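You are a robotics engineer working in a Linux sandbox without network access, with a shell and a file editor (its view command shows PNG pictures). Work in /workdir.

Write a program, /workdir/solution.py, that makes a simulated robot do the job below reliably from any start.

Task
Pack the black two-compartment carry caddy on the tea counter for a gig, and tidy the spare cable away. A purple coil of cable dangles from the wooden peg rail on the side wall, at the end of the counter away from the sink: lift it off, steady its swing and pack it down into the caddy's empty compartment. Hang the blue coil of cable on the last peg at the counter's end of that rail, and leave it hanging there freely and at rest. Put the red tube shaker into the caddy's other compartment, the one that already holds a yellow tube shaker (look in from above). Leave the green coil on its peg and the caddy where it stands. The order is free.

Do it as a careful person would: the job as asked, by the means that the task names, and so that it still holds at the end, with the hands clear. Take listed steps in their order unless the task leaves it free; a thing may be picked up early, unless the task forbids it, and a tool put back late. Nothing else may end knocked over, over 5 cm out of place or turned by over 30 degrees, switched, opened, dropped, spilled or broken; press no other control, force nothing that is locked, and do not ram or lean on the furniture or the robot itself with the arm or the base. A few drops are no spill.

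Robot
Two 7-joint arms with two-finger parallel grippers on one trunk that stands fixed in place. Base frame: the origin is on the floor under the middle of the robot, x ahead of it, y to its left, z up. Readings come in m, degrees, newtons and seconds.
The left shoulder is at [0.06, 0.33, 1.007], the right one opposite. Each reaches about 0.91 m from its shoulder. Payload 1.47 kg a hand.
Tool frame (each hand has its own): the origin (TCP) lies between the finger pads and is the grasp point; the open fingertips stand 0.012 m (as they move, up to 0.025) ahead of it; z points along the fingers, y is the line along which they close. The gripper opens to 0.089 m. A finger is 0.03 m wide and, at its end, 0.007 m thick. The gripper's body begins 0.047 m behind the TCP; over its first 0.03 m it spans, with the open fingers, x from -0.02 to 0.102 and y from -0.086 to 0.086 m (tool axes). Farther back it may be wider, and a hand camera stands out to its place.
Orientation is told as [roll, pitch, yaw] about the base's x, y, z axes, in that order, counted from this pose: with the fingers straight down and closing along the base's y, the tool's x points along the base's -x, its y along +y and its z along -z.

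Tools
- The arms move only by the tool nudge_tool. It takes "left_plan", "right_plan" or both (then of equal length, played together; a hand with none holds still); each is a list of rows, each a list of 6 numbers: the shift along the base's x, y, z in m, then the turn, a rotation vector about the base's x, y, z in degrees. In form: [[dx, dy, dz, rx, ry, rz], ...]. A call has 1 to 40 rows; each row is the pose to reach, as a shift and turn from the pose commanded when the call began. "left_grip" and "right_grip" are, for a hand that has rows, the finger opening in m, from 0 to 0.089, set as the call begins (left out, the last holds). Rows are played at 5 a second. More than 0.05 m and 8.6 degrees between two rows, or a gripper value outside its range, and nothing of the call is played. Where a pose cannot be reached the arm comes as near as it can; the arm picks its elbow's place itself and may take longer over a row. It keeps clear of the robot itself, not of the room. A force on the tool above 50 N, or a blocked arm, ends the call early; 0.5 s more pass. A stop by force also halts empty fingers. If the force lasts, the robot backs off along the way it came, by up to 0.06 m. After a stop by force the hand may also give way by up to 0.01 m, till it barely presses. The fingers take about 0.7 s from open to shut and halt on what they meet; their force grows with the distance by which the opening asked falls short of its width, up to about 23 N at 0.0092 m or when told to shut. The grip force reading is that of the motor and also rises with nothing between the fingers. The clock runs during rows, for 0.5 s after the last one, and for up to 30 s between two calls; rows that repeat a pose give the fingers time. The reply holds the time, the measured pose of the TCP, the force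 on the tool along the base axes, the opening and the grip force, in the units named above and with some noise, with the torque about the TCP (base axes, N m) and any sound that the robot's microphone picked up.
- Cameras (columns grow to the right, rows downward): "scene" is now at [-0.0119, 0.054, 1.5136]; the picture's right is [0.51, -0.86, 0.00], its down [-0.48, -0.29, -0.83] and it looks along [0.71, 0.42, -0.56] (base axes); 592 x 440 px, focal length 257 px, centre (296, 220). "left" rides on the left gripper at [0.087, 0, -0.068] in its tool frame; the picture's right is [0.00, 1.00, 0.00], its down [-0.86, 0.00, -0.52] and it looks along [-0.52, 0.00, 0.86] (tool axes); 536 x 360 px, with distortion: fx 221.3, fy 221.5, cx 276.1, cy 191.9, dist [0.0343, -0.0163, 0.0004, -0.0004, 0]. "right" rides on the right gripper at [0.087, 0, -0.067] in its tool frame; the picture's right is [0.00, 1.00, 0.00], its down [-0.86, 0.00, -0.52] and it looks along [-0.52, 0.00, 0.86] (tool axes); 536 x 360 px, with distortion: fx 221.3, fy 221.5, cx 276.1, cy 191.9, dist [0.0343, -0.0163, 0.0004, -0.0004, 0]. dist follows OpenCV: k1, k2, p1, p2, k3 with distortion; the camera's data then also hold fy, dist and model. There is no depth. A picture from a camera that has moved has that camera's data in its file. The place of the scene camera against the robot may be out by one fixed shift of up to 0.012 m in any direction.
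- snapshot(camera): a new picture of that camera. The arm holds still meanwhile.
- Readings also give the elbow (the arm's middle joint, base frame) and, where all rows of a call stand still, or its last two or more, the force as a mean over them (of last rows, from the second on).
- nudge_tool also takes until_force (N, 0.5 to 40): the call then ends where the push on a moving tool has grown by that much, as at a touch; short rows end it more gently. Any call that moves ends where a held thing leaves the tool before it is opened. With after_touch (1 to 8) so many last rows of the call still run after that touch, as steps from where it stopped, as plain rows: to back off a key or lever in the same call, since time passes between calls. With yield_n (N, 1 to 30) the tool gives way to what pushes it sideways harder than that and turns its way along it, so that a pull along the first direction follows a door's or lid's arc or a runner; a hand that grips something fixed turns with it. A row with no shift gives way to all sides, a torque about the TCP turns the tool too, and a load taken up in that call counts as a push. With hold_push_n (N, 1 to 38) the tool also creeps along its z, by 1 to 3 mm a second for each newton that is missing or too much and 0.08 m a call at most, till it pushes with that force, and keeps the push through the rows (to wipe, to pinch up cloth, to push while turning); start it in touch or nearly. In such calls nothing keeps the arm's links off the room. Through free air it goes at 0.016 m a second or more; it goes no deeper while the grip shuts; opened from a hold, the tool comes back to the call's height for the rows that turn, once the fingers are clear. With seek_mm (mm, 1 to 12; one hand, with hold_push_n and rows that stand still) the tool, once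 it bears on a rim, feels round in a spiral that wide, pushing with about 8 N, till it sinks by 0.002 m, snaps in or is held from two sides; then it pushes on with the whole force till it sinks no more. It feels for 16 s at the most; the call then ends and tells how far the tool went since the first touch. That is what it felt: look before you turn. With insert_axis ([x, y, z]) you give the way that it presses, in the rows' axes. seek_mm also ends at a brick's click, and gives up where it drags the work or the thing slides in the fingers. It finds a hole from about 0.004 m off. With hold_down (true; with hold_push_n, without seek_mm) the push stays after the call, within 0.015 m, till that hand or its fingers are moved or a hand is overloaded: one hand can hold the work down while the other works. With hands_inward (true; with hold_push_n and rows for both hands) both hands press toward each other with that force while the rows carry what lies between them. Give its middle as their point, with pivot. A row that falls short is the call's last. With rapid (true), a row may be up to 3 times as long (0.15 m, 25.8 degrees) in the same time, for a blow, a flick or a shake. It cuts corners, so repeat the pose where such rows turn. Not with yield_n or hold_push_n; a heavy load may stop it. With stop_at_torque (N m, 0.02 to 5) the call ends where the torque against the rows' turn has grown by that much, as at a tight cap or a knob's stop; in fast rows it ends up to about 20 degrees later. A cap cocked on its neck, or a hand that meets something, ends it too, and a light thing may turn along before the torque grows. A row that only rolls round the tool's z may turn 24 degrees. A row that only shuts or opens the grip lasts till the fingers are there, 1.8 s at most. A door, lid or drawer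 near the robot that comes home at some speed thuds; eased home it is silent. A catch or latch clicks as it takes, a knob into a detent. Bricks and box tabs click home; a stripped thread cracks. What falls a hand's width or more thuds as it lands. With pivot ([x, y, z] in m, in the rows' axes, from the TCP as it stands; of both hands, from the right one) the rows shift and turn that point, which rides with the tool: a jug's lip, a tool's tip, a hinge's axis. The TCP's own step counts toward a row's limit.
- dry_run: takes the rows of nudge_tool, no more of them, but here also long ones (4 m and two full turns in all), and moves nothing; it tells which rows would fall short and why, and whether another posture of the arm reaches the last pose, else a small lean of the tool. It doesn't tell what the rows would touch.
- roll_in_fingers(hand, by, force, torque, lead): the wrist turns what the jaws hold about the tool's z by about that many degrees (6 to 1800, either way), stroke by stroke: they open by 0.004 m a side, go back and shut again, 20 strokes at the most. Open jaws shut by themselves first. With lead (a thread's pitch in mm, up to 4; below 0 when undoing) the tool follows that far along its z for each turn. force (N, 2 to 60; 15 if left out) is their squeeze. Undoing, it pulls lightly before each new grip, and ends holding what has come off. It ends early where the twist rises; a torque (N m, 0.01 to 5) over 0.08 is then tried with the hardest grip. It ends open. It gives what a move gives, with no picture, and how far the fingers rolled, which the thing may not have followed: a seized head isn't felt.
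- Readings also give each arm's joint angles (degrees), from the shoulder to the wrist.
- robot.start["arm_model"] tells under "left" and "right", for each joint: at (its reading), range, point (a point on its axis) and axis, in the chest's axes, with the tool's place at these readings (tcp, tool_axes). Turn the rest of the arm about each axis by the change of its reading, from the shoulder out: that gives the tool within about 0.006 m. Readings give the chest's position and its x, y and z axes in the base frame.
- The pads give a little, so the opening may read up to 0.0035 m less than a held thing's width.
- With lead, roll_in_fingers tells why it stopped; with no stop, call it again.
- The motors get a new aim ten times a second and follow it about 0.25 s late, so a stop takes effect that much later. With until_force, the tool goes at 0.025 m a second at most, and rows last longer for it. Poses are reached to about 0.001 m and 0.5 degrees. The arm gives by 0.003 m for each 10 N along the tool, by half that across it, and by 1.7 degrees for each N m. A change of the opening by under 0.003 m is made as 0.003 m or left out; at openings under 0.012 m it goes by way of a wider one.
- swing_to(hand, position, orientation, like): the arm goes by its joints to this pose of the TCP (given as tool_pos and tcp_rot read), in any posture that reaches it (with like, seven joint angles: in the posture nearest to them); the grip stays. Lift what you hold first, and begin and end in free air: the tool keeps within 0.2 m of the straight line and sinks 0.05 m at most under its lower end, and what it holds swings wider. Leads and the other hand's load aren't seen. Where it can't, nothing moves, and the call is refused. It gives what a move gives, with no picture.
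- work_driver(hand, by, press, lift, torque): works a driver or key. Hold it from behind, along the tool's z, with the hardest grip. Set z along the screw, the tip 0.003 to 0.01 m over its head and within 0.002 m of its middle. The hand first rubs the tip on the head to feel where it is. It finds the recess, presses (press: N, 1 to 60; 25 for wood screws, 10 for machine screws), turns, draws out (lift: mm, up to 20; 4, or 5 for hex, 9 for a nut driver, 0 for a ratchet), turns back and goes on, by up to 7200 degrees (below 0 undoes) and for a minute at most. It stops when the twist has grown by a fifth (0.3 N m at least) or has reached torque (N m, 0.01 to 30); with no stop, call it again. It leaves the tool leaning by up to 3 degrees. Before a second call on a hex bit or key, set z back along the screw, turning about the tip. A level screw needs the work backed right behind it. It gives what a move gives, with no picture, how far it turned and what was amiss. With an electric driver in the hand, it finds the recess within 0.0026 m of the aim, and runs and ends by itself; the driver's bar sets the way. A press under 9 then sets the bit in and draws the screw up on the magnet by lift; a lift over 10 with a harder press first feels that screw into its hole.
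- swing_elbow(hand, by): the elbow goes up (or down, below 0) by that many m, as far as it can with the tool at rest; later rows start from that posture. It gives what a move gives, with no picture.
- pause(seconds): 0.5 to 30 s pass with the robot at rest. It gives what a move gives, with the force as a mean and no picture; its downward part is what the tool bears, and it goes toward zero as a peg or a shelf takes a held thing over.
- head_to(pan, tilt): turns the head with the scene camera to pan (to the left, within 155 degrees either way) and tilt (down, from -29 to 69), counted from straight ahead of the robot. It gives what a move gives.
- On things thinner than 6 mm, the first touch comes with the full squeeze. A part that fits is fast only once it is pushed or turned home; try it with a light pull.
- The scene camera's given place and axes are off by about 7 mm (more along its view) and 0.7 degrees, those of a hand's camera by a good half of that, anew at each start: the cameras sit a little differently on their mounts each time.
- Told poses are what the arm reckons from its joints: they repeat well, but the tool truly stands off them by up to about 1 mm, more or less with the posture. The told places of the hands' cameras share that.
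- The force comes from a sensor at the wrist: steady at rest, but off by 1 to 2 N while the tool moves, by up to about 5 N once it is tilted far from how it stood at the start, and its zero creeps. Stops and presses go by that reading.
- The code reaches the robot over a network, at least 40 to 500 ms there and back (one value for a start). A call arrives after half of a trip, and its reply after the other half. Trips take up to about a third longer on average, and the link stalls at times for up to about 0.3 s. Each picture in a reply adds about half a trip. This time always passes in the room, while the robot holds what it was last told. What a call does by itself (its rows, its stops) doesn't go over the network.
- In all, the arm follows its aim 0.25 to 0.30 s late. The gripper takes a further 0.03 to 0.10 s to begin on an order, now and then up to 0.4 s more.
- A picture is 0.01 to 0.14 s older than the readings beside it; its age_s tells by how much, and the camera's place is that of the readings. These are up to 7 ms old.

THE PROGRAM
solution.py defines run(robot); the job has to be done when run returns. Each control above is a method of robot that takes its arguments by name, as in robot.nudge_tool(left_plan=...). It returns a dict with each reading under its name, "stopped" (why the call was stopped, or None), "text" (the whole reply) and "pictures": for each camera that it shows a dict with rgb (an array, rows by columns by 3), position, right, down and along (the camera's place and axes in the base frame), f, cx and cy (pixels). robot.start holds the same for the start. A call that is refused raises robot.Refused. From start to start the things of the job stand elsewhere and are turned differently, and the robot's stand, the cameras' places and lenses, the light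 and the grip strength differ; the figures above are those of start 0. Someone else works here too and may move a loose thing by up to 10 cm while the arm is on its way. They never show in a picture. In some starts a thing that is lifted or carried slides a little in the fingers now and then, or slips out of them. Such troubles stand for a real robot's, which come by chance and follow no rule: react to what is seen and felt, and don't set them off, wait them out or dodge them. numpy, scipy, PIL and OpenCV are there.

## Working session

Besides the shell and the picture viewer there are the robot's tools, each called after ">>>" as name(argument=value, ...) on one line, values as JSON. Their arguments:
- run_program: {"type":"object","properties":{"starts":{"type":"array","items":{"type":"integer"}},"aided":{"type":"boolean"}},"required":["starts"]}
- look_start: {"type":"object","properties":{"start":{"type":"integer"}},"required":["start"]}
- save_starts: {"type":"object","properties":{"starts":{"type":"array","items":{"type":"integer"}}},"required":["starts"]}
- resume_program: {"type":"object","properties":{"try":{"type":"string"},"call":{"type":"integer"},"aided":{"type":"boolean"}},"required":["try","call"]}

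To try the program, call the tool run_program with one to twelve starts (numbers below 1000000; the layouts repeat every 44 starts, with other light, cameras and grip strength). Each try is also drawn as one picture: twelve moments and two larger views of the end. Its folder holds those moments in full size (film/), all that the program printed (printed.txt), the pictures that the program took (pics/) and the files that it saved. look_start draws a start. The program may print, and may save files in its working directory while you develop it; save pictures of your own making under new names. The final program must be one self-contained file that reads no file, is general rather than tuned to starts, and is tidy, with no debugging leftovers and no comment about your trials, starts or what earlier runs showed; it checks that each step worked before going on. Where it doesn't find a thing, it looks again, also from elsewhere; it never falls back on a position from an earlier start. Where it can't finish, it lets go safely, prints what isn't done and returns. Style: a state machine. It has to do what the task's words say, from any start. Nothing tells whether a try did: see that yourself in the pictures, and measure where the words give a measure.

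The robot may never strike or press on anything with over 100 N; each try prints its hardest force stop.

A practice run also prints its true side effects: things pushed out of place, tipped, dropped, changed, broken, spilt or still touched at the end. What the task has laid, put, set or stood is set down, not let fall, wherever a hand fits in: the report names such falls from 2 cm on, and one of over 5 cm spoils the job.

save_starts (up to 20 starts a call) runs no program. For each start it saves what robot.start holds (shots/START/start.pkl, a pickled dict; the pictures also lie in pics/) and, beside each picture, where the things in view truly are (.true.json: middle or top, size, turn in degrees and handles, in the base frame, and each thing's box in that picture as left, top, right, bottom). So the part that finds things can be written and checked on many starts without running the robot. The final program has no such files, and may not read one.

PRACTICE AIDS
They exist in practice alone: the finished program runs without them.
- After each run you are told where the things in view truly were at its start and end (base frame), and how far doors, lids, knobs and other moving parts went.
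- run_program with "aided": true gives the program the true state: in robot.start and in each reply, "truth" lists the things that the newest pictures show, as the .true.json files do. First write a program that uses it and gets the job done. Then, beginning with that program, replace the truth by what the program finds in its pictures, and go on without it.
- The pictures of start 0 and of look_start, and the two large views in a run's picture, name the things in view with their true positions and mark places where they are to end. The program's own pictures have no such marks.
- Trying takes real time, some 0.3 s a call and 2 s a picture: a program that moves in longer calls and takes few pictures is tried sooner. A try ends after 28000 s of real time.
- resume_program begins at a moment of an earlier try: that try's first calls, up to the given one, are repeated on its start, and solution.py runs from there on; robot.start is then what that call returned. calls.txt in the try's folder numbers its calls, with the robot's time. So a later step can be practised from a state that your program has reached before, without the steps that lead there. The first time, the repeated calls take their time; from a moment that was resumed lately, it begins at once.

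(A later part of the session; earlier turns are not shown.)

```bash
cd /workdir && ls dev && wc -l dev/p*.py && cat dev/p1_kin.py dev/p2_plan.py
```

```text
body.py
build.sh
c1.py
c2.py
c3.py
c4.py
c5.py
c6.py
c7.py
c8.py
dbg.py
dl.py
e1.py
e2.py
e3.py
e4.py
e5.py
fake.py
lib.py
logw.py
m1.py
m2.py
m3.py
p1_kin.py
p2_plan.py
p3_world.py
p4_see.py
p5_body.py
p6_scene.py
p7_job.py
t1.py
t2.py
t3.py
viz.py
xlib.py
  168 dev/p1_kin.py
  303 dev/p2_plan.py
  229 dev/p3_world.py
  343 dev/p4_see.py
   97 dev/p5_body.py
  145 dev/p6_scene.py
  380 dev/p7_job.py
 1665 total
import cv2
import numpy as np
from scipy import ndimage, optimize
from scipy.spatial.transform import Rotation

X, Y, Z = np.eye(3)
TOOL_DOWN = np.diag([-1.0, 1.0, -1.0])


# ---------------------------------------------------------------- geometry

def unit(v):
    v = np.asarray(v, float)
    return v / np.maximum(np.linalg.norm(v, axis=-1, keepdims=True), 1e-12)


def turn(axis, degrees):
    """Rotation matrix (or a stack of them) about one axis."""
    x, y, z = unit(axis)
    k = np.array([[0, -z, y], [z, 0, -x], [-y, x, 0]])
    a = np.radians(np.asarray(degrees, float))[..., None, None]
    return np.eye(3) + np.sin(a) * k + (1 - np.cos(a)) * (k @ k)


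def pose(position=(0, 0, 0), rotation=np.eye(3)):
    t = np.eye(4)
    t[:3, :3], t[:3, 3] = rotation, position
    return t


def frame(z, x):
    """Axes with the given z, and with x as near to the given one as can be."""
    z = unit(z)
    x = unit(np.asarray(x, float) - z * np.dot(x, z))
    return np.column_stack([x, np.cross(z, x), z])


def shifted(t, by):
    return pose(t[:3, 3] + by, t[:3, :3])


def apply(t, points):
    return np.asarray(points, float) @ t[:3, :3].T + t[:3, 3]


def difference(a, b):
    """Shift and rotation vector (degrees) that lead from pose a to pose b."""
    return b[:3, 3] - a[:3, 3], Rotation.from_matrix(b[:3, :3] @ a[:3, :3].T).as_rotvec(degrees=True)


def between(a, b, step, angle):
    """Poses on the straight way from a (left out) to b."""
    shift, spin = difference(a, b)
    n = int(max(1, np.ceil(np.linalg.norm(shift) / step), np.ceil(np.linalg.norm(spin) / angle)))
    return [pose(a[:3, 3] + shift * s, Rotation.from_rotvec(spin * s, degrees=True).as_matrix() @ a[:3, :3])
            for s in np.arange(1, n + 1) / n]


def wrap(degrees):
    return (degrees + 180.0) % 360.0 - 180.0


# -------------------------------------------------------------- kinematics

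class Arm:
    """Forward and inverse kinematics of one arm, from the robot's own arm model."""

    def __init__(self, name, model, chest):
        self.name = name
        self.limits = np.array(model["range"], float)
        points, axes = np.array(model["point"], float), unit(model["axis"])
        tool = pose(model["tcp"], Rotation.from_matrix(np.array(model["tool_axes"]).T).as_matrix())
        for i, reading in enumerate(model["at"]):
            r = turn(axes[i], -reading)
            back = pose(points[i] - r @ points[i], r)
            points[i + 1:], axes[i + 1:] = apply(back, points[i + 1:]), axes[i + 1:] @ r.T
            tool = back @ tool
        self.mount = chest @ pose(points[1])
        self.axes = np.round(axes)
        self.points = (points - points[1]) * [1, 0, 1]
        self.tool = pose((tool[:3, 3] - points[1]) * [1, 0, 1], tool[:3, :3])
        self.side = self.axes[0, 2]

    @property
    def shoulder(self):
        return self.mount[:3, 3]

    def links(self, q):
        """Poses of the seven links and of the tool, for a stack of postures."""
        q = np.atleast_2d(q)
        out = np.empty((len(q), 8, 4, 4))
        t = self.mount
        step = np.tile(np.eye(4), (len(q), 1, 1))
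        for i in range(7):
            r = turn(self.axes[i], q[:, i])
            step[:, :3, :3], step[:, :3, 3] = r, self.points[i] - r @ self.points[i]
            t = out[:, i] = t @ step
        out[:, 7] = t @ self.tool
        return out

    def tool_at(self, q):
        return self.links(q)[0, 7]

    def elbow(self, links):
        return links[:, 3, :3, :3] @ self.points[3] + links[:, 3, :3, 3]

    def jacobian(self, links):
        axes = np.einsum("nkij,kj->nki", links[:, :7, :3, :3], self.axes)
        points = np.einsum("nkij,kj->nki", links[:, :7, :3, :3], self.points) + links[:, :7, :3, 3]
        arms = links[:, 7:, :3, 3] - points
        return np.concatenate([np.cross(axes, arms), axes], axis=2).transpose(0, 2, 1)

    def slack(self, q):
        """Degrees that are left to the nearest joint limit."""
        return np.minimum(q - self.limits[:, 0], self.limits[:, 1] - q).min(axis=-1)

    def postures(self, targets, spacing=8.0):
        """All postures for a stack of tool poses, the last joint being sampled; and whose they are."""
        targets = np.linalg.inv(self.mount) @ np.reshape(targets, (-1, 4, 4))
        rolls = np.arange(-168.0, 169.0, spacing)
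        owner, q7 = np.repeat(np.arange(len(targets)), len(rolls)), np.tile(rolls, len(targets))
        r6 = targets[owner, :3, :3] @ self.tool[:3, :3].T @ turn(self.axes[6], -q7)
        wrist = targets[owner, :3, 3] + r6 @ (self.points[5] - self.tool[:3, 3])
        upper, fore = self.points[3], self.points[5] - self.points[3]
        span = np.linalg.norm(wrist, axis=1)
        a, b = upper @ fore, upper @ np.cross(self.axes[3], fore)
        cosine = (span ** 2 - upper @ upper - fore @ fore) / (2 * np.hypot(a, b))
        ok = np.abs(cosine) < 1
        owner, q7, r6, wrist, cosine = owner[ok], q7[ok], r6[ok], wrist[ok], cosine[ok]
        found = []
        for bend in (1, -1):
            q4 = np.degrees(np.arctan2(b, a) + bend * np.arccos(cosine)) % 360
            r4 = turn(self.axes[3], q4)
            u0, u = unit(upper + r4 @ fore), unit(wrist)
            v0, axis5, axis6 = np.cross(Y, u0), r4 @ self.axes[4], r6 @ self.axes[5]
            along = np.sum(axis6 * u, axis=1)
            across = axis6 - along[:, None] * u
            lean = -np.sum(axis5 * u0, axis=1) * along / (np.sum(axis5 * v0, axis=1) * np.linalg.norm(across, axis=1) + 1e-12)
            for swivel in (1, -1):
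                sine = swivel * np.sqrt(np.maximum(1 - lean ** 2, 0))
                v = lean[:, None] * unit(across) + sine[:, None] * np.cross(u, unit(across))
                r3 = np.stack([u, v, np.cross(u, v)], axis=2) @ np.stack([u0, v0, np.cross(u0, v0)], axis=1)
                r56 = (r3 @ r4).transpose(0, 2, 1) @ r6
                q5 = np.degrees(np.arctan2(-r56[:, 0, 1], r56[:, 1, 1])) * self.axes[4, 2]
                q6 = np.degrees(np.arctan2(-r56[:, 2, 0], r56[:, 2, 2])) * self.axes[5, 1]
                for s in (1, -1):
                    q1 = np.degrees(np.arctan2(s * r3[:, 1, 2], s * r3[:, 0, 2])) * self.axes[0, 2]
                    q2 = np.degrees(s * np.arccos(np.clip(r3[:, 2, 2], -1, 1))) * self.axes[1, 1]
                    q3 = np.degrees(np.arctan2(s * r3[:, 2, 1], -s * r3[:, 2, 0])) * self.axes[2, 2]
                    q = np.column_stack([q1, q2, q3, q4, q5, q6, q7])
                    ok = (np.abs(lean) < 1) & (self.slack(q) > 6)
                    found.append((q[ok], owner[ok]))
        return np.concatenate([f[0] for f in found]), np.concatenate([f[1] for f in found])

    def follow(self, q, targets, tries=5):
        """The postures nearest to q that reach the target poses, and what is missing (m)."""
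        q = np.array(np.atleast_2d(q), float)
        targets = np.broadcast_to(targets, (len(q), 4, 4))
        for attempt in range(tries + 1):
            links = self.links(q)
            spin = Rotation.from_matrix(targets[:, :3, :3] @ links[:, 7, :3, :3].transpose(0, 2, 1)).as_rotvec()
            error = np.hstack([targets[:, :3, 3] - links[:, 7, :3, 3], 0.3 * spin])
            missing = np.linalg.norm(error, axis=1)
            if attempt == tries or missing.max() < 2e-4:
                return q, missing
            j = self.jacobian(links) * np.array([1, 1, 1, 0.3, 0.3, 0.3])[:, None]
            jt = j.transpose(0, 2, 1)
            q += np.clip(np.degrees(jt @ np.linalg.solve(j @ jt + 1e-4 * np.eye(6), error[..., None]))[..., 0], -12, 12)


# --------------------------------------------------------------- clearance

# Balls that wrap the right arm (link, x, y, z, radius) with all joints at zero; the left one mirrors it.
ARM_BALLS = np.array([
    [0, 0, 0, -0.2, 0.06], [0, 0, 0, -0.1, 0.06], [0, 0, 0, 0, 0.06],
    [1, 0, 0.082, 0, 0.055], [1, 0, 0.082, 0.06, 0.05], [1, 0, 0.078, 0.115, 0.05], [1, 0, 0, 0.115, 0.056],
    [2, 0.005, 0, 0.18, 0.05], [2, 0.03, 0, 0.24, 0.048], [2, 0.0525, 0, 0.293, 0.05],
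    [3, 0.0525, -0.08, 0.293, 0.05], [3, 0.015, -0.085, 0.335, 0.045], [3, -0.025, -0.075, 0.38, 0.048],
    [3, -0.025, 0, 0.38, 0.052], [3, -0.025, 0, 0.44, 0.046],
    [4, -0.025, 0, 0.49, 0.044], [4, -0.025, -0.045, 0.53, 0.04], [4, -0.025, -0.07, 0.58, 0.036],
    [4, -0.025, -0.065, 0.6355, 0.042],
    [5, -0.025, 0, 0.6355, 0.043], [5, -0.095, 0, 0.635, 0.048], [5, -0.1, 0, 0.69, 0.044]])
MAX_OPENING = 0.089
STRETCHED = 33.0            # the elbow's angle below which the arm is too near to straight
ARM_ROOM = 0.015            # least distance from the arm's links to anything
ARM_COMFORT = 0.05
HAND_ROOM = 0.018           # least distance from the hand and its load to anything, on the way


def fingertip(opening):
    """How far the fingertips stand ahead of the grasp point."""
    return 0.012 + 0.013 * (1 - (opening / MAX_OPENING) ** 2)


def hand_balls(opening, tips=True):
    """Balls (x, y, z, radius) that wrap the gripper and its camera, in the tool's frame."""
    tip, half = fingertip(opening), opening / 2
    balls = [[0, 0, -0.16, 0.04], [0.087, 0, -0.078, 0.022], [0.055, 0, -0.1, 0.014],
             [-0.036, 0, -0.097, 0.024], [0, 0, -0.067, 0.021]]
    for s in (1, -1):
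        balls += [[0, s * 0.044, -0.16, 0.014], [0, s * 0.017, -0.125, 0.036], [0, s * 0.024, -0.095, 0.029],
                  [0, s * 0.032, -0.067, 0.021], [0, s * (half + 0.029), tip - 0.074, 0.015],
                  [0, s * (half + 0.014), tip - 0.052, 0.015]]
        balls += [[x, s * (half + 0.004), tip - back, 0.007]
                  for x in (-0.009, 0.009) for back in ((0.006, 0.02, 0.034) if tips else (0.034,))]
    return np.array(balls)


def carried(tools, balls):
    """Centres of balls that ride on a stack of poses."""
    return balls[:, :3] @ tools[:, :3, :3].transpose(0, 2, 1) + tools[:, None, :3, 3]


def box(place, low, high, rounding=0.0):
    """An obstacle: the box between two corners in the frame place, with rounded upright edges."""
    low, high = np.array(low, float), np.array(high, float)
    return place @ pose((low + high) / 2), (high - low) / 2, rounding


class Obstacles:
    def __init__(self, boxes, balls=()):
        self.boxes = boxes
        self.balls = np.array(balls, np.float32).reshape(-1, 4)

    def gap(self, centres, radii, enough=0.08):
        """Least free distance of each set of balls; centres is sets x balls x 3."""
        if not len(centres):
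            return np.zeros(0)
        points = np.ascontiguousarray(centres.reshape(-1, 3).T, np.float32)
        low, high = points.min(axis=1), points.max(axis=1)
        reach = enough + radii.max()
        distance = np.full(points.shape[1], reach, np.float32)
        for place, half, rounding in self.boxes:
            extent = np.abs(place[:3, :3]) @ half + reach
            if (place[:3, 3] - extent > high).any() or (place[:3, 3] + extent < low).any():
                continue
            inward = place[:3, :3].T
            d = np.abs(inward.astype(np.float32) @ points - (inward @ place[:3, 3:]).astype(np.float32))
            d -= (half - [rounding, rounding, 0]).astype(np.float32)[:, None]
            a, b = np.maximum(d[0], 0), np.maximum(d[1], 0)
            side = np.sqrt(a * a + b * b) + np.minimum(np.maximum(d[0], d[1]), 0) - np.float32(rounding)
            a, b = np.maximum(side, 0), np.maximum(d[2], 0)
            np.minimum(distance, np.sqrt(a * a + b * b) + np.minimum(np.maximum(side, d[2]), 0), out=distance)
        for ball in self.balls:
            if (ball[:3] - ball[3] - reach < high).all() and (ball[:3] + ball[3] + reach > low).all():
                d = points - ball[:3, None]
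                np.minimum(distance, np.sqrt(d[0] * d[0] + d[1] * d[1] + d[2] * d[2]) - ball[3], out=distance)
        return np.minimum((distance.reshape(len(centres), -1) - radii).min(axis=1), enough)

    def gap_along(self, ways, balls):
        """Least free distance of balls that ride along each way (a stack of equally many poses)."""
        ways = np.asarray(ways)
        tools = np.concatenate([ways[:, :1]] + [blend(ways[:, i], ways[:, i + 1], 0.015, 6)
                                                for i in range(ways.shape[1] - 1)], axis=1)
        return self.gap(carried(tools.reshape(-1, 4, 4), balls), balls[:, 3]).reshape(len(ways), -1).min(axis=1)


def blend(starts, ends, step, angle):
    """Equally many poses on each of the straight ways from starts (left out) to ends."""
    shift = ends[:, :3, 3] - starts[:, :3, 3]
    spin = Rotation.from_matrix(ends[:, :3, :3] @ starts[:, :3, :3].transpose(0, 2, 1)).as_rotvec()
    n = int(np.ceil(max(np.linalg.norm(shift, axis=1).max() / step,
                        np.degrees(np.linalg.norm(spin, axis=1).max()) / angle, 1)))
    share = (np.arange(1, n + 1) / n)[None, :, None]
    out = np.tile(np.eye(4), (len(starts), n, 1, 1))
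    turns = Rotation.from_rotvec((spin[:, None] * share).reshape(-1, 3)).as_matrix().reshape(len(starts), n, 3, 3)
    out[:, :, :3, :3] = turns @ starts[:, None, :3, :3]
    out[:, :, :3, 3] = starts[:, None, :3, 3] + shift[:, None] * share
    return out


def arm_centres(arm, links):
    own = links[:, ARM_BALLS[:, 0].astype(int)]
    return np.einsum("nkij,kj->nki", own[..., :3, :3], ARM_BALLS[:, 1:4] * [1, arm.side, 1]) + own[..., :3, 3]


# ---------------------------------------------------------------- planning

class Planner:
    """Finds moves of one arm that keep clear of the room.

    The robot follows a straight move of the tool with the least motion of its joints, and it can swing
    its elbow up or down in between. Both are played through here before they are asked for.
    """

    def __init__(self, arm, obstacles, hand):
        self.arm, self.obstacles, self.hand = arm, obstacles, hand
        self.random = np.random.default_rng(0)

    def ease(self, links, q):
        """How freely the arm stands, in m: the least of its distances and of its joints' reserves."""
        centres, radii = arm_centres(self.arm, links), ARM_BALLS[:, 4]
        ease = np.minimum(self.obstacles.gap(centres[:, 3:], radii[3:]), 0.003 * (self.arm.slack(q) - 3))
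        ease = np.minimum(ease, ARM_ROOM + 0.002 * (q[:, 3] - STRETCHED))
        coarse = self.hand[self.hand[:, 3] > 0.01]
        outer = np.concatenate([centres[:, 17:], carried(links[:, 7], coarse)], axis=1)
        reach = radii[:10, None] + np.concatenate([radii[17:], coarse[:, 3]])
        own = (np.linalg.norm(centres[:, :10, None] - outer[:, None], axis=3) - reach).min(axis=(1, 2))
        fore = (np.linalg.norm(centres[:, 13:18, None] - outer[:, None, 5:], axis=3)
                - radii[13:18, None] - coarse[:, 3]).min(axis=(1, 2))
        return np.minimum(ease, np.minimum(own - 0.012, fore))

    def glide(self, q, ends, with_hand):
        """Plays straight moves through: the postures at their ends, the arm's ease and the hand's gap."""
        tools = blend(self.arm.links(q)[:, 7], ends, 0.03, 6)
        trail, lost = [], np.zeros(len(q), bool)
        for i in range(tools.shape[1]):
            after, missing = self.arm.follow(q, tools[:, i], 2)
            lost |= (missing > 0.002) | (np.abs(after - q).max(axis=1) > 16)
            q = after
            trail.append(q)
        ease, gap = np.full(len(q), -1.0), np.full(len(q), 1.0)
        trail = np.stack(trail, axis=1)
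        lost |= (self.arm.slack(trail).min(axis=1) < 6) | (trail[:, :, 3].min(axis=1) < STRETCHED - 3)
        if not lost.all():
            trail = trail[~lost].reshape(-1, 7)
            links = self.arm.links(trail)
            ease[~lost] = self.ease(links, trail).reshape(-1, tools.shape[1]).min(axis=1)
            if with_hand:
                gaps = self.obstacles.gap(carried(links[:, 7], self.hand), self.hand[:, 3])
                gap[~lost] = gaps.reshape(-1, tools.shape[1]).min(axis=1)
        return q, ease, gap

    def swivel(self, q, wanted):
        """Plays a swing of the elbow towards the wanted postures through: postures, rise and ease."""
        first, links = q, self.arm.links(q)
        tools, heights = links[:, 7], self.arm.elbow(links)[:, 2]
        ease, going, sense = np.full(len(q), 1.0), np.ones(len(q), bool), None
        for _ in range(16):
            free = np.linalg.svd(self.arm.jacobian(links))[2][:, -1]
            due = np.sum(free * (wanted - q), axis=1)
            after = self.arm.follow(q + 6 * np.sign(due)[:, None] * free, tools, 1)[0]
            next_links = self.arm.links(after)
            rise = self.arm.elbow(next_links)[:, 2] - self.arm.elbow(links)[:, 2]
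            sense = np.sign(rise) if sense is None else sense
            going &= (np.abs(due) > 5) & (rise * sense > 0.002) & (self.arm.slack(after) > 8)
            if not going.any():
                break
            q = np.where(going[:, None], after, q)
            links = np.where(going[:, None, None, None], next_links, links)
            ease[going] = np.minimum(ease[going], self.ease(links[going], q[going]))
        rise = self.arm.elbow(links)[:, 2] - heights
        worth = np.abs(rise) > 0.012
        return np.where(worth[:, None], q, first), np.where(worth, rise, 0), np.where(worth, ease, 1.0)

    def through(self, q, ways):
        """The arm's ease along each way, begun in posture q at its first pose."""
        ease = self.ease(self.arm.links(q), q)
        for i in range(1, ways.shape[1]):
            q, part, _ = self.glide(q, ways[:, i], False)
            ease = np.minimum(ease, part)
        return ease

    def entries(self, ways, costs, most=240):
        """Postures from which the arm can run through the ways: postures, whose they are, and their costs."""
        q, owner = self.arm.postures(ways[:, 0])
        keep = q[:, 3] > STRETCHED
        q, owner = q[keep], owner[keep]
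        for i in range(1, ways.shape[1]):
            keep = np.isin(owner, self.arm.postures(ways[:, i], 12.0)[1])
            q, owner = q[keep], owner[keep]
        if len(q):
            ease = self.ease(self.arm.links(q), q)
            rank = costs[owner] + discomfort(ease) + 0.5 * self.random.random(len(q))
            keep = [i for i in np.argsort(rank)[:most] if ease[i] > ARM_ROOM]
            q, owner = q[keep], owner[keep]
        if not len(q):
            return q, owner, np.zeros(0)
        ease = self.through(q, ways[owner])
        keep = ease > ARM_ROOM
        return q[keep], owner[keep], (costs[owner] + discomfort(ease))[keep]

    def price(self, choices):
        """The cost of the best way that the arm can take at all."""
        return min(self.entries(choices.ways, choices.costs, 40)[2], default=np.inf) if len(choices.costs) else np.inf

    def step_over(self, q0, ways, costs):
        """A route of one short step, if some way begins close by and is nearly as good as any."""
        here = self.arm.tool_at(q0)
        apart = np.array([np.linalg.norm(shift) + np.linalg.norm(spin) / 300
                          for shift, spin in (difference(here, way[0]) for way in ways)])
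        near = np.flatnonzero(apart < 0.09)
        if not len(near):
            return None
        q, ease, gap = self.glide(np.tile(q0, (len(near), 1)), ways[near, 0], True)
        ease = np.minimum(ease, self.through(q, ways[near]))
        cost = np.where((ease > 0.8 * ARM_ROOM) & (gap > 0.005), costs[near] + discomfort(ease) + 8 * apart[near], np.inf)
        which = near[np.argmin(cost)]
        return ([ways[which, 0]], which) if cost.min() < self.entries(ways, costs, 60)[2].min(initial=9) + 1.2 else None

    def route(self, q0, ways, costs, rounds=9, width=70):
        """Steps that lead from posture q0 to the start of one of the ways, and which way that is."""
        short = self.step_over(q0, ways, costs)
        if short:
            return short
        goals, owner, price = self.entries(ways, costs, 500)
        if not len(goals):
            return None
        links0 = self.arm.links(q0)
        need_ease = min(ARM_ROOM, self.ease(links0, q0[None])[0] - 0.002)
        need_gap = min(HAND_ROOM, self.obstacles.gap(carried(links0[:, 7], self.hand), self.hand[:, 3])[0] - 0.002)
        price = price + np.linalg.norm(goals - q0, axis=1) / 200
        best = None
        for attempt in range(rounds):
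            pick = np.argmin(price + self.random.gumbel(0, 0.15 + 0.08 * attempt, (width, len(goals))) * -1, axis=1)
            found = self.shoot(q0, goals[pick], ways[owner[pick]], 1 + (attempt + 1) // 3 + attempt // 5,
                               0.5 + 0.2 * attempt, need_ease, need_gap)
            for cost, i, steps in found:
                cost += costs[owner[pick[i]]]
                if best is None or cost < best[0]:
                    best = cost, steps, owner[pick[i]]
            if best is not None and (attempt >= 2 or best[0] < price.min() + 0.5):
                break
        return best and best[1:]

    def shoot(self, q0, goals, ways, stops, spread, need_ease, need_gap):
        """Plays random routes to the goals through; gives (cost, which, steps) for those that keep clear."""
        n = len(goals)
        q, here = np.tile(q0, (n, 1)), self.arm.tool_at(q0)
        alive, cost = np.arange(n), np.zeros(n)
        least, least_gap, steps = np.full(n, 1.0), np.full(n, 1.0), [[] for _ in range(n)]
        scale = spread * self.random.random((n, 1))
        for leg in range(stops + 2):
            share = min(leg / (stops + 1) + (0.3 if leg == 0 else 0), 1)
            wanted = q0 + (goals[alive] - q0) * share + self.random.normal(0, 25, q.shape) * scale[alive] * (share < 1)
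            if leg:
                ends = ways[alive, 0]
                if leg <= stops:
                    ends = self.arm.links(wanted)[:, 7]
                    line = here[:3, 3] + (ways[alive, 0, :3, 3] - here[:3, 3]) * share
                    mix = self.random.random((len(q), 1)) ** 2
                    ends[:, :3, 3] = (line + mix * (ends[:, :3, 3] - line)
                                      + scale[alive] * self.random.normal(0.04 * Z, 0.1, line.shape))
                shift = np.linalg.norm(ends[:, :3, 3] - self.arm.links(q)[:, 7, :3, 3], axis=1)
                after, ease, gap = self.glide(q, ends, True)
                cost[alive] += shift + np.linalg.norm(after - q, axis=1) / 400
                least[alive], least_gap[alive] = np.minimum(least[alive], ease), np.minimum(least_gap[alive], gap)
                for i, end in zip(alive, ends):
                    steps[i].append(end)
                keep = (ease > need_ease) & (gap > need_gap)
                q, alive, wanted = after[keep], alive[keep], wanted[keep]
                if not len(q):
                    return []
            swung, rise, ease = self.swivel(q, np.where(self.random.random((len(q), 1)) < 0.6, wanted, q))
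            use = (rise != 0) & (ease > need_ease)
            q = np.where(use[:, None], swung, q)
            cost[alive] += 0.12 * use
            least[alive] = np.minimum(least[alive], np.where(use, ease, 1.0))
            for i, by in zip(alive[use], rise[use]):
                steps[i].append(float(by))
        ease = self.through(q, ways[alive])
        cost[alive] += discomfort(ease) + 0.7 * discomfort(least[alive]) + 0.5 * discomfort(least_gap[alive])
        return [(cost[i], i, steps[i]) for i in alive[ease > ARM_ROOM]]

    def holds(self, q, steps, way):
        """Whether the tool steps of a route, up to the next swing of the elbow, keep clear from posture q."""
        q = q[None]
        links = self.arm.links(q)
        need_ease = min(0.7 * ARM_ROOM, self.ease(links, q)[0] - 0.004)
        need_gap = min(0.7 * HAND_ROOM, self.obstacles.gap(carried(links[:, 7], self.hand), self.hand[:, 3])[0] - 0.004)
        for step in steps:
            if isinstance(step, float):
                return True
            q, ease, gap = self.glide(q, step[None], True)
            if ease[0] < need_ease or gap[0] < need_gap:
                return False
        return self.through(q, way[None])[0] > 0.6 * ARM_ROOM


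def discomfort(distance):
    return 1.5 * (1 - np.clip(distance / ARM_COMFORT, 0, 1)) ** 2
```

```bash
cd /workdir && cat dev/p3_world.py
```

```text
# ------------------------------------------------------ shapes of the things

# The room's frame lies on the floor under the last peg: x towards the counter's back, y towards the side wall.
COUNTER_TOP, COUNTER_THICK, COUNTER_FRONT, COUNTER_Y = 0.91, 0.038, 0.108, (-1.9, 0.059)
SINK_X, SINK_Y = (0.198, 0.7), (-1.334, -0.8)
BACK_WALL, SIDE_WALL, TILES_TOP = 0.74, 0.074, 1.315
RAIL_FACE, RAIL_X, RAIL_Z = 0.055, (-0.588, 0.128), (1.3, 1.425)
PEG_PITCH, PEG_RADIUS = 0.23, 0.01
PEG_ROOT, PEG_TIP = np.array([0, RAIL_FACE, 1.365]), np.array([0, -0.048, 1.383])
HUNG_HEIGHT = 1.3          # of the middle of a coil on a peg
SHELF_FRONT, SHELF_LOW = 0.55, 1.395

COILS = ("purple", "blue")
COIL_RADIUS, COIL_HALF_WIDTH, COIL_HALF_THICK = 0.086, 0.009, 0.011
SHAKER_RADIUS, SHAKER_HALF, SHAKER_CAP = 0.0235, 0.06, 0.004

# The caddy's frame lies on the counter under its middle: y along the divider, x towards the yellow shaker.
CADDY_RIM, CADDY_FOOT = np.array([0.13, 0.18]), np.array([0.114, 0.164])
CADDY_HEIGHT, CADDY_FLOOR, CADDY_CORNER = 0.118, 0.004, 0.03
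DIVIDER_HEIGHT, DIVIDER_FLAT = 0.21, 0.11

# The coffee machine's frame lies on the counter under its middle, and the kettle's under its axis.
KETTLE_PROFILE = ((0.072, 0.025), (0.062, 0.195))
MACHINE_BLOCKS = np.array([[[-0.07, -0.068, 0], [0.165, 0.068, 0.132]], [[-0.151, -0.068, 0.132], [0.165, 0.068, 0.225]]])


def machine_boxes(machine):
    return [box(machine, [-0.16, -0.068, 0], [0.165, 0.068, 0.225], 0.01), box(machine, [-0.14, -0.075, 0.2], [0, 0.075, 0.245])]


def kettle_boxes(kettle):
    return [box(kettle, [-0.08, -0.08, 0], [0.08, 0.08, 0.235], 0.08), box(kettle, [-0.018, -0.14, 0.03], [0.018, 0.1, 0.21]),
            box(kettle, [-0.11, -0.065, 0], [-0.06, -0.03, 0.048])]


def furniture(room, counter):
    """The walls, the shelves and what stands by the sink, the rail with the green coil; and the counter, if asked."""
    boxes = [box(room, [-2, SIDE_WALL, 0], [1, 0.3, 2.5]),
             box(room, [BACK_WALL, -2.5, 0], [1, 0.3, 2.5]),
             box(room, [COUNTER_FRONT - 0.02, COUNTER_Y[0], 0], [BACK_WALL, SIDE_WALL, COUNTER_TOP - 0.06]),
             box(room, [SHELF_FRONT, COUNTER_Y[0], SHELF_LOW - 0.02], [BACK_WALL, SIDE_WALL, 2.2]),
             box(room, [0.53, COUNTER_Y[0], COUNTER_TOP], [BACK_WALL, SIDE_WALL, COUNTER_TOP + 0.12]),
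             box(room, [0.35, COUNTER_Y[0], COUNTER_TOP], [BACK_WALL, -0.9, COUNTER_TOP + 0.4]),
             box(room, [0.28, SIDE_WALL - 0.025, 1.41], [0.55, SIDE_WALL, 1.8]),
             box(room, [RAIL_X[0], RAIL_FACE, RAIL_Z[0]], [RAIL_X[1], SIDE_WALL, RAIL_Z[1]]),
             box(room @ pose([-2 * PEG_PITCH, 0, 0]), [-0.105, 0.02, 1.19], [0.105, SIDE_WALL, 1.41])]
    for k in range(3):
        place = room @ pose(PEG_ROOT - k * PEG_PITCH * X, frame(PEG_TIP - PEG_ROOT, X))
        boxes.append(box(place, [-PEG_RADIUS, -PEG_RADIUS, 0], [PEG_RADIUS, PEG_RADIUS, 0.103], PEG_RADIUS))
    return boxes + [box(room, [COUNTER_FRONT, COUNTER_Y[0], 0], [BACK_WALL, SIDE_WALL, COUNTER_TOP])] * counter


def trunk(chest):
    return [box(chest, [-0.18, -0.47, -0.33], [0.19, 0.47, -0.265]),
            box(chest, [-0.125, -0.035, -0.3], [-0.055, 0.035, 0.5], 0.035),
            box(chest, [-0.17, -0.1, 0.42], [0.03, 0.1, 0.6], 0.1)]


def caddy_boxes(caddy):
    boxes = [box(caddy, [-0.004, -CADDY_RIM[1], 0], [0.004, CADDY_RIM[1], CADDY_HEIGHT]),
             box(caddy, [-0.005, -DIVIDER_FLAT, 0], [0.005, DIVIDER_FLAT, DIVIDER_HEIGHT])]
    for s in (1, -1):
        for out, along, k in ((s * X, Y, 0), (s * Y, X, 1)):
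            rise = (CADDY_RIM[k] - CADDY_FOOT[k]) * out + CADDY_HEIGHT * Z
            wall = caddy @ pose((CADDY_FOOT[k] - 0.003) * out, frame(rise, along))
            half = CADDY_RIM[1 - k] - 0.008
            boxes.append(box(wall, [-half, -0.003, 0], [half, 0.003, np.linalg.norm(rise)]))
        slope = s * (DIVIDER_FLAT - CADDY_RIM[1]) * Y + (DIVIDER_HEIGHT - CADDY_HEIGHT) * Z
        edge = caddy @ pose(s * CADDY_RIM[1] * Y + CADDY_HEIGHT * Z, frame(slope, s * X))
        boxes.append(box(edge, [-0.005, -0.06, 0], [0.005, 0, np.linalg.norm(slope)]))
    return boxes


def shaker_boxes(shaker):
    size = np.array([SHAKER_RADIUS, SHAKER_RADIUS, SHAKER_HALF])
    return [box(shaker, -size, size, SHAKER_RADIUS)]


def thing_balls(name, place):
    if name in COILS:
        return np.column_stack([apply(place, turn(Z, np.arange(0, 360, 15)) @ (COIL_RADIUS * X)), np.full(24, 0.014)])
    return np.column_stack([apply(place, np.outer(np.linspace(-1, 1, 5) * (SHAKER_HALF - 0.018), Z)), np.full(5, SHAKER_RADIUS)])


def leaning(foot, top, along):
    """A coil that stands in the caddy's empty compartment, its foot and its top so far from the divider."""
    up = np.array([foot - top, 0, np.sqrt((2 * COIL_RADIUS) ** 2 - (foot - top) ** 2)])
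    return pose(np.array([-foot, along, CADDY_FLOOR + COIL_HALF_THICK]) + up / 2, frame(np.cross(Y, up), up))


# ------------------------------------------------------- grasps and landings

# A grasp is the tool's pose in the frame of a thing. Coils and shakers are round, so any spin about their z will do.
# A way is a short row of tool poses: where it begins in free air, where the fingers work, and how it leaves.
COIL_OPENING, SHAKER_OPENING = 0.052, 0.082
COIL_RELEASE, SHAKER_RELEASE = 0.044, 0.066
SPINS = np.arange(0.0, 360.0, 15.0)
OTHER_FACE = pose(rotation=turn(X, 180))


def coil_grasp(tilt, flip, lead):
    """One finger inside the coil and one outside; the tips pass its middle plane by lead."""
    z = turn(X, -tilt) @ Z
    corner = fingertip(0.024) * z[2] + 0.015 * abs(z[1])
    return pose(COIL_RADIUS * X + (lead - corner) * Z, frame(z, flip * np.cross(X, z)))


def shaker_grasp(tilt, flip):
    z = turn(Y, -tilt) @ -Z
    return pose((SHAKER_HALF - 0.022) * Z, frame(z, flip * np.cross(Y, z)))


def spun(thing, grasp):
    return np.array([thing @ pose(rotation=r) @ grasp for r in turn(Z, SPINS)])


def moved(tools, by=(0, 0, 0), back=0.0):
    out = tools.copy()
    out[:, :3, 3] += np.asarray(by) - back * tools[:, :3, 2]
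    return out


def tightness(gap, wanted=0.02):
    return 2.5 * (1 - np.clip(gap / wanted, 0, 1)) ** 2


class Choices:
    """Ways and what each costs; made from parts of ways, costs and which of them are of use."""

    def __init__(self, *parts):
        self.ways = np.concatenate([ways[ok] for ways, _, ok in parts])
        self.costs = np.concatenate([costs[ok] for _, costs, ok in parts])

    def cheapest(self, count):
        return Choices((self.ways, self.costs, np.argsort(self.costs)[:count]))


def unhooking(obstacles, room, coil, grasp):
    """Ways to take a hanging coil: in along the fingers, up off the peg, and out past its tip."""
    tools, out = spun(coil, grasp), -room[:3, 1]
    clear = (apply(room, PEG_TIP) - coil[:3, 3]) @ out + 0.05
    ways = np.stack([moved(tools, back=0.09), tools, moved(tools, 0.03 * Z + 0.012 * out),
                     moved(tools, 0.055 * Z + clear * out)], axis=1)
    gap = obstacles.gap_along(ways, hand_balls(COIL_OPENING, tips=False))
    tips = obstacles.gap_along(ways[:, :2], hand_balls(COIL_OPENING))
    height = (tools[:, 2, 3] - coil[2, 3]) / COIL_RADIUS
    cost = tightness(gap) + tightness(tips, 0.012) + 0.5 * np.maximum(-height - 0.3, 0)
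    return Choices((ways, cost, (gap > 0.006) & (tips > 0) & (height < 0.8)))


def lifting(obstacles, name, thing, grasp):
    """Ways to take a thing up from where it stands or lies; the counter's top isn't among the obstacles."""
    tools = spun(thing, grasp)
    hand, load = hand_balls(COIL_OPENING if name in COILS else SHAKER_OPENING), thing_balls(name, np.linalg.inv(grasp))
    above = (carried(tools, hand)[:, :, 2] - hand[:, 3]).min(axis=1) - COUNTER_TOP
    level, parts = tools[:, :3, 2] * [1, 1, 0], []
    for start, rise in ((moved(tools, 0.015 * Z, back=0.08), 0.07), (moved(tools, 0.06 * Z, back=0.04), 0.07),
                        (moved(tools, 0.1 * Z), 0.14)):
        ways = np.stack([start, moved(tools, back=0.035), tools, moved(tools, 0.02 * Z),
                         moved(tools, rise * Z - 0.03 * level)], axis=1)
        gap = np.minimum(obstacles.gap_along(ways, hand), obstacles.gap_along(ways[:, :1], hand) - HAND_ROOM + 0.004)
        free = obstacles.gap_along(ways[:, 3:], load) - np.minimum(obstacles.gap_along(ways[:, 2:3], load), 0.015)
        cost = tightness(gap, 0.025) + tightness(free + 0.02) + 0.05 * len(parts)
        parts.append((ways, cost, (gap > 0.003) & (above > -0.002) & (free > -0.008)))
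    return Choices(*parts)


def hanging(obstacles, room, grasp):
    """Ways to hang a held coil: over the peg's tip, down onto the peg, and back along the fingers."""
    seat = PEG_ROOT + 0.33 * (PEG_TIP - PEG_ROOT)
    coil = room @ pose([*seat[:2], HUNG_HEIGHT], frame(Y, Z))
    tools, out = spun(coil, grasp), -room[:3, 1]
    ways = np.stack([moved(tools, 0.055 * Z + 0.12 * out), moved(tools, 0.03 * Z), tools, moved(tools, back=0.09)], axis=1)
    gap = obstacles.gap_along(ways, hand_balls(COIL_OPENING))
    height = (tools[:, 2, 3] - coil[2, 3]) / COIL_RADIUS
    return Choices((ways, tightness(gap) + 0.5 * np.maximum(-height, 0), (gap > 0.006) & (height < 0.8)))


def packing(obstacles, caddy, grasp):
    """Ways to stand a held coil in the empty compartment, best leaning towards the divider as it will rest."""
    parts = []
    for foot, top, cost in ((0.083, 0.04, 0.0), (0.078, 0.055, 0.2), (0.04, 0.075, 0.8), (0.034, 0.115, 1.0)):
        for along in (0.0, 0.035, -0.035):
            for face in (np.eye(4), OTHER_FACE):
                coil = caddy @ leaning(foot, top, along) @ face
                tools = spun(coil, grasp)
                tools = tools[tools[:, 2, 3] > coil[2, 3] + 0.01]
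                ways = np.stack([moved(tools, 0.15 * Z), moved(tools, 0.03 * Z), tools, moved(tools, 0.01 * Z, back=0.08)], axis=1)
                gap = obstacles.gap_along(ways, hand_balls(COIL_RELEASE))
                low = 1 - (tools[:, 2, 3] - coil[2, 3]) / COIL_RADIUS
                parts.append((ways, cost + 4 * abs(along) + tightness(gap) + 0.5 * low, gap > 0.005))
    return Choices(*parts)


def setting(obstacles, name, places, costs, grasp, rise):
    """Ways to set a held thing down at one of the places, coming from rise above it."""
    hand, parts = hand_balls(COIL_RELEASE if name in COILS else SHAKER_RELEASE), []
    for place, cost in zip(places, costs):
        tools = spun(place, grasp)
        ways = np.stack([moved(tools, rise * Z), moved(tools, 0.025 * Z), tools, moved(tools, 0.055 * Z, back=0.03)], axis=1)
        gap = obstacles.gap_along(ways, hand)
        parts.append((ways, cost + tightness(gap), gap > 0.005))
    return Choices(*parts)


def vantages(obstacles, camera, target, towards, across, distance):
    """Poses from which a hand's camera sees the target from about the given direction and distance."""
    random, count = np.random.default_rng(3), 400
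    directions = unit(unit(towards) + random.normal(0, 0.25, (count, 3)))
    distances = distance * random.uniform(0.85, 1.2, count)
    rolls = random.choice([0, 180], count) + random.normal(0, 25, count)
    tools = np.array([pose(target + d * far, frame(-d, across) @ turn(Z, roll) @ turn(X, -10)) @ np.linalg.inv(camera)
                      for d, far, roll in zip(directions, distances, rolls)])[:, None]
    gap = obstacles.gap_along(tools, hand_balls(MAX_OPENING))
    cost = 8 * (1 - directions @ unit(towards)) + np.abs(distances / distance - 1) + np.sin(np.radians(rolls)) ** 2
    return Choices((tools, cost + discomfort(gap), gap > 0.03)).cheapest(120)


def parkings(obstacles, arm, zone):
    """Poses for an idle hand: near its own shoulder, in free air, and far from where the work is."""
    random, count = np.random.default_rng(4), 300
    places = arm.shoulder + random.uniform([0.1, -0.25, 0.05], [0.4, 0.25, 0.35], (count, 3))
    spins = Rotation.from_rotvec(random.normal(0, [15, 25, 30], (count, 3)), degrees=True).as_matrix()
    tools = np.array([pose(place, spin @ TOOL_DOWN) for place, spin in zip(places, spins)])[:, None]
    hand = hand_balls(MAX_OPENING)
    gap, away = obstacles.gap_along(tools, hand), zone.gap(carried(tools[:, 0], hand), hand[:, 3], 0.2)
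    return Choices((tools, discomfort(gap) + tightness(away, 0.2), gap > 0.03)).cheapest(100)
```

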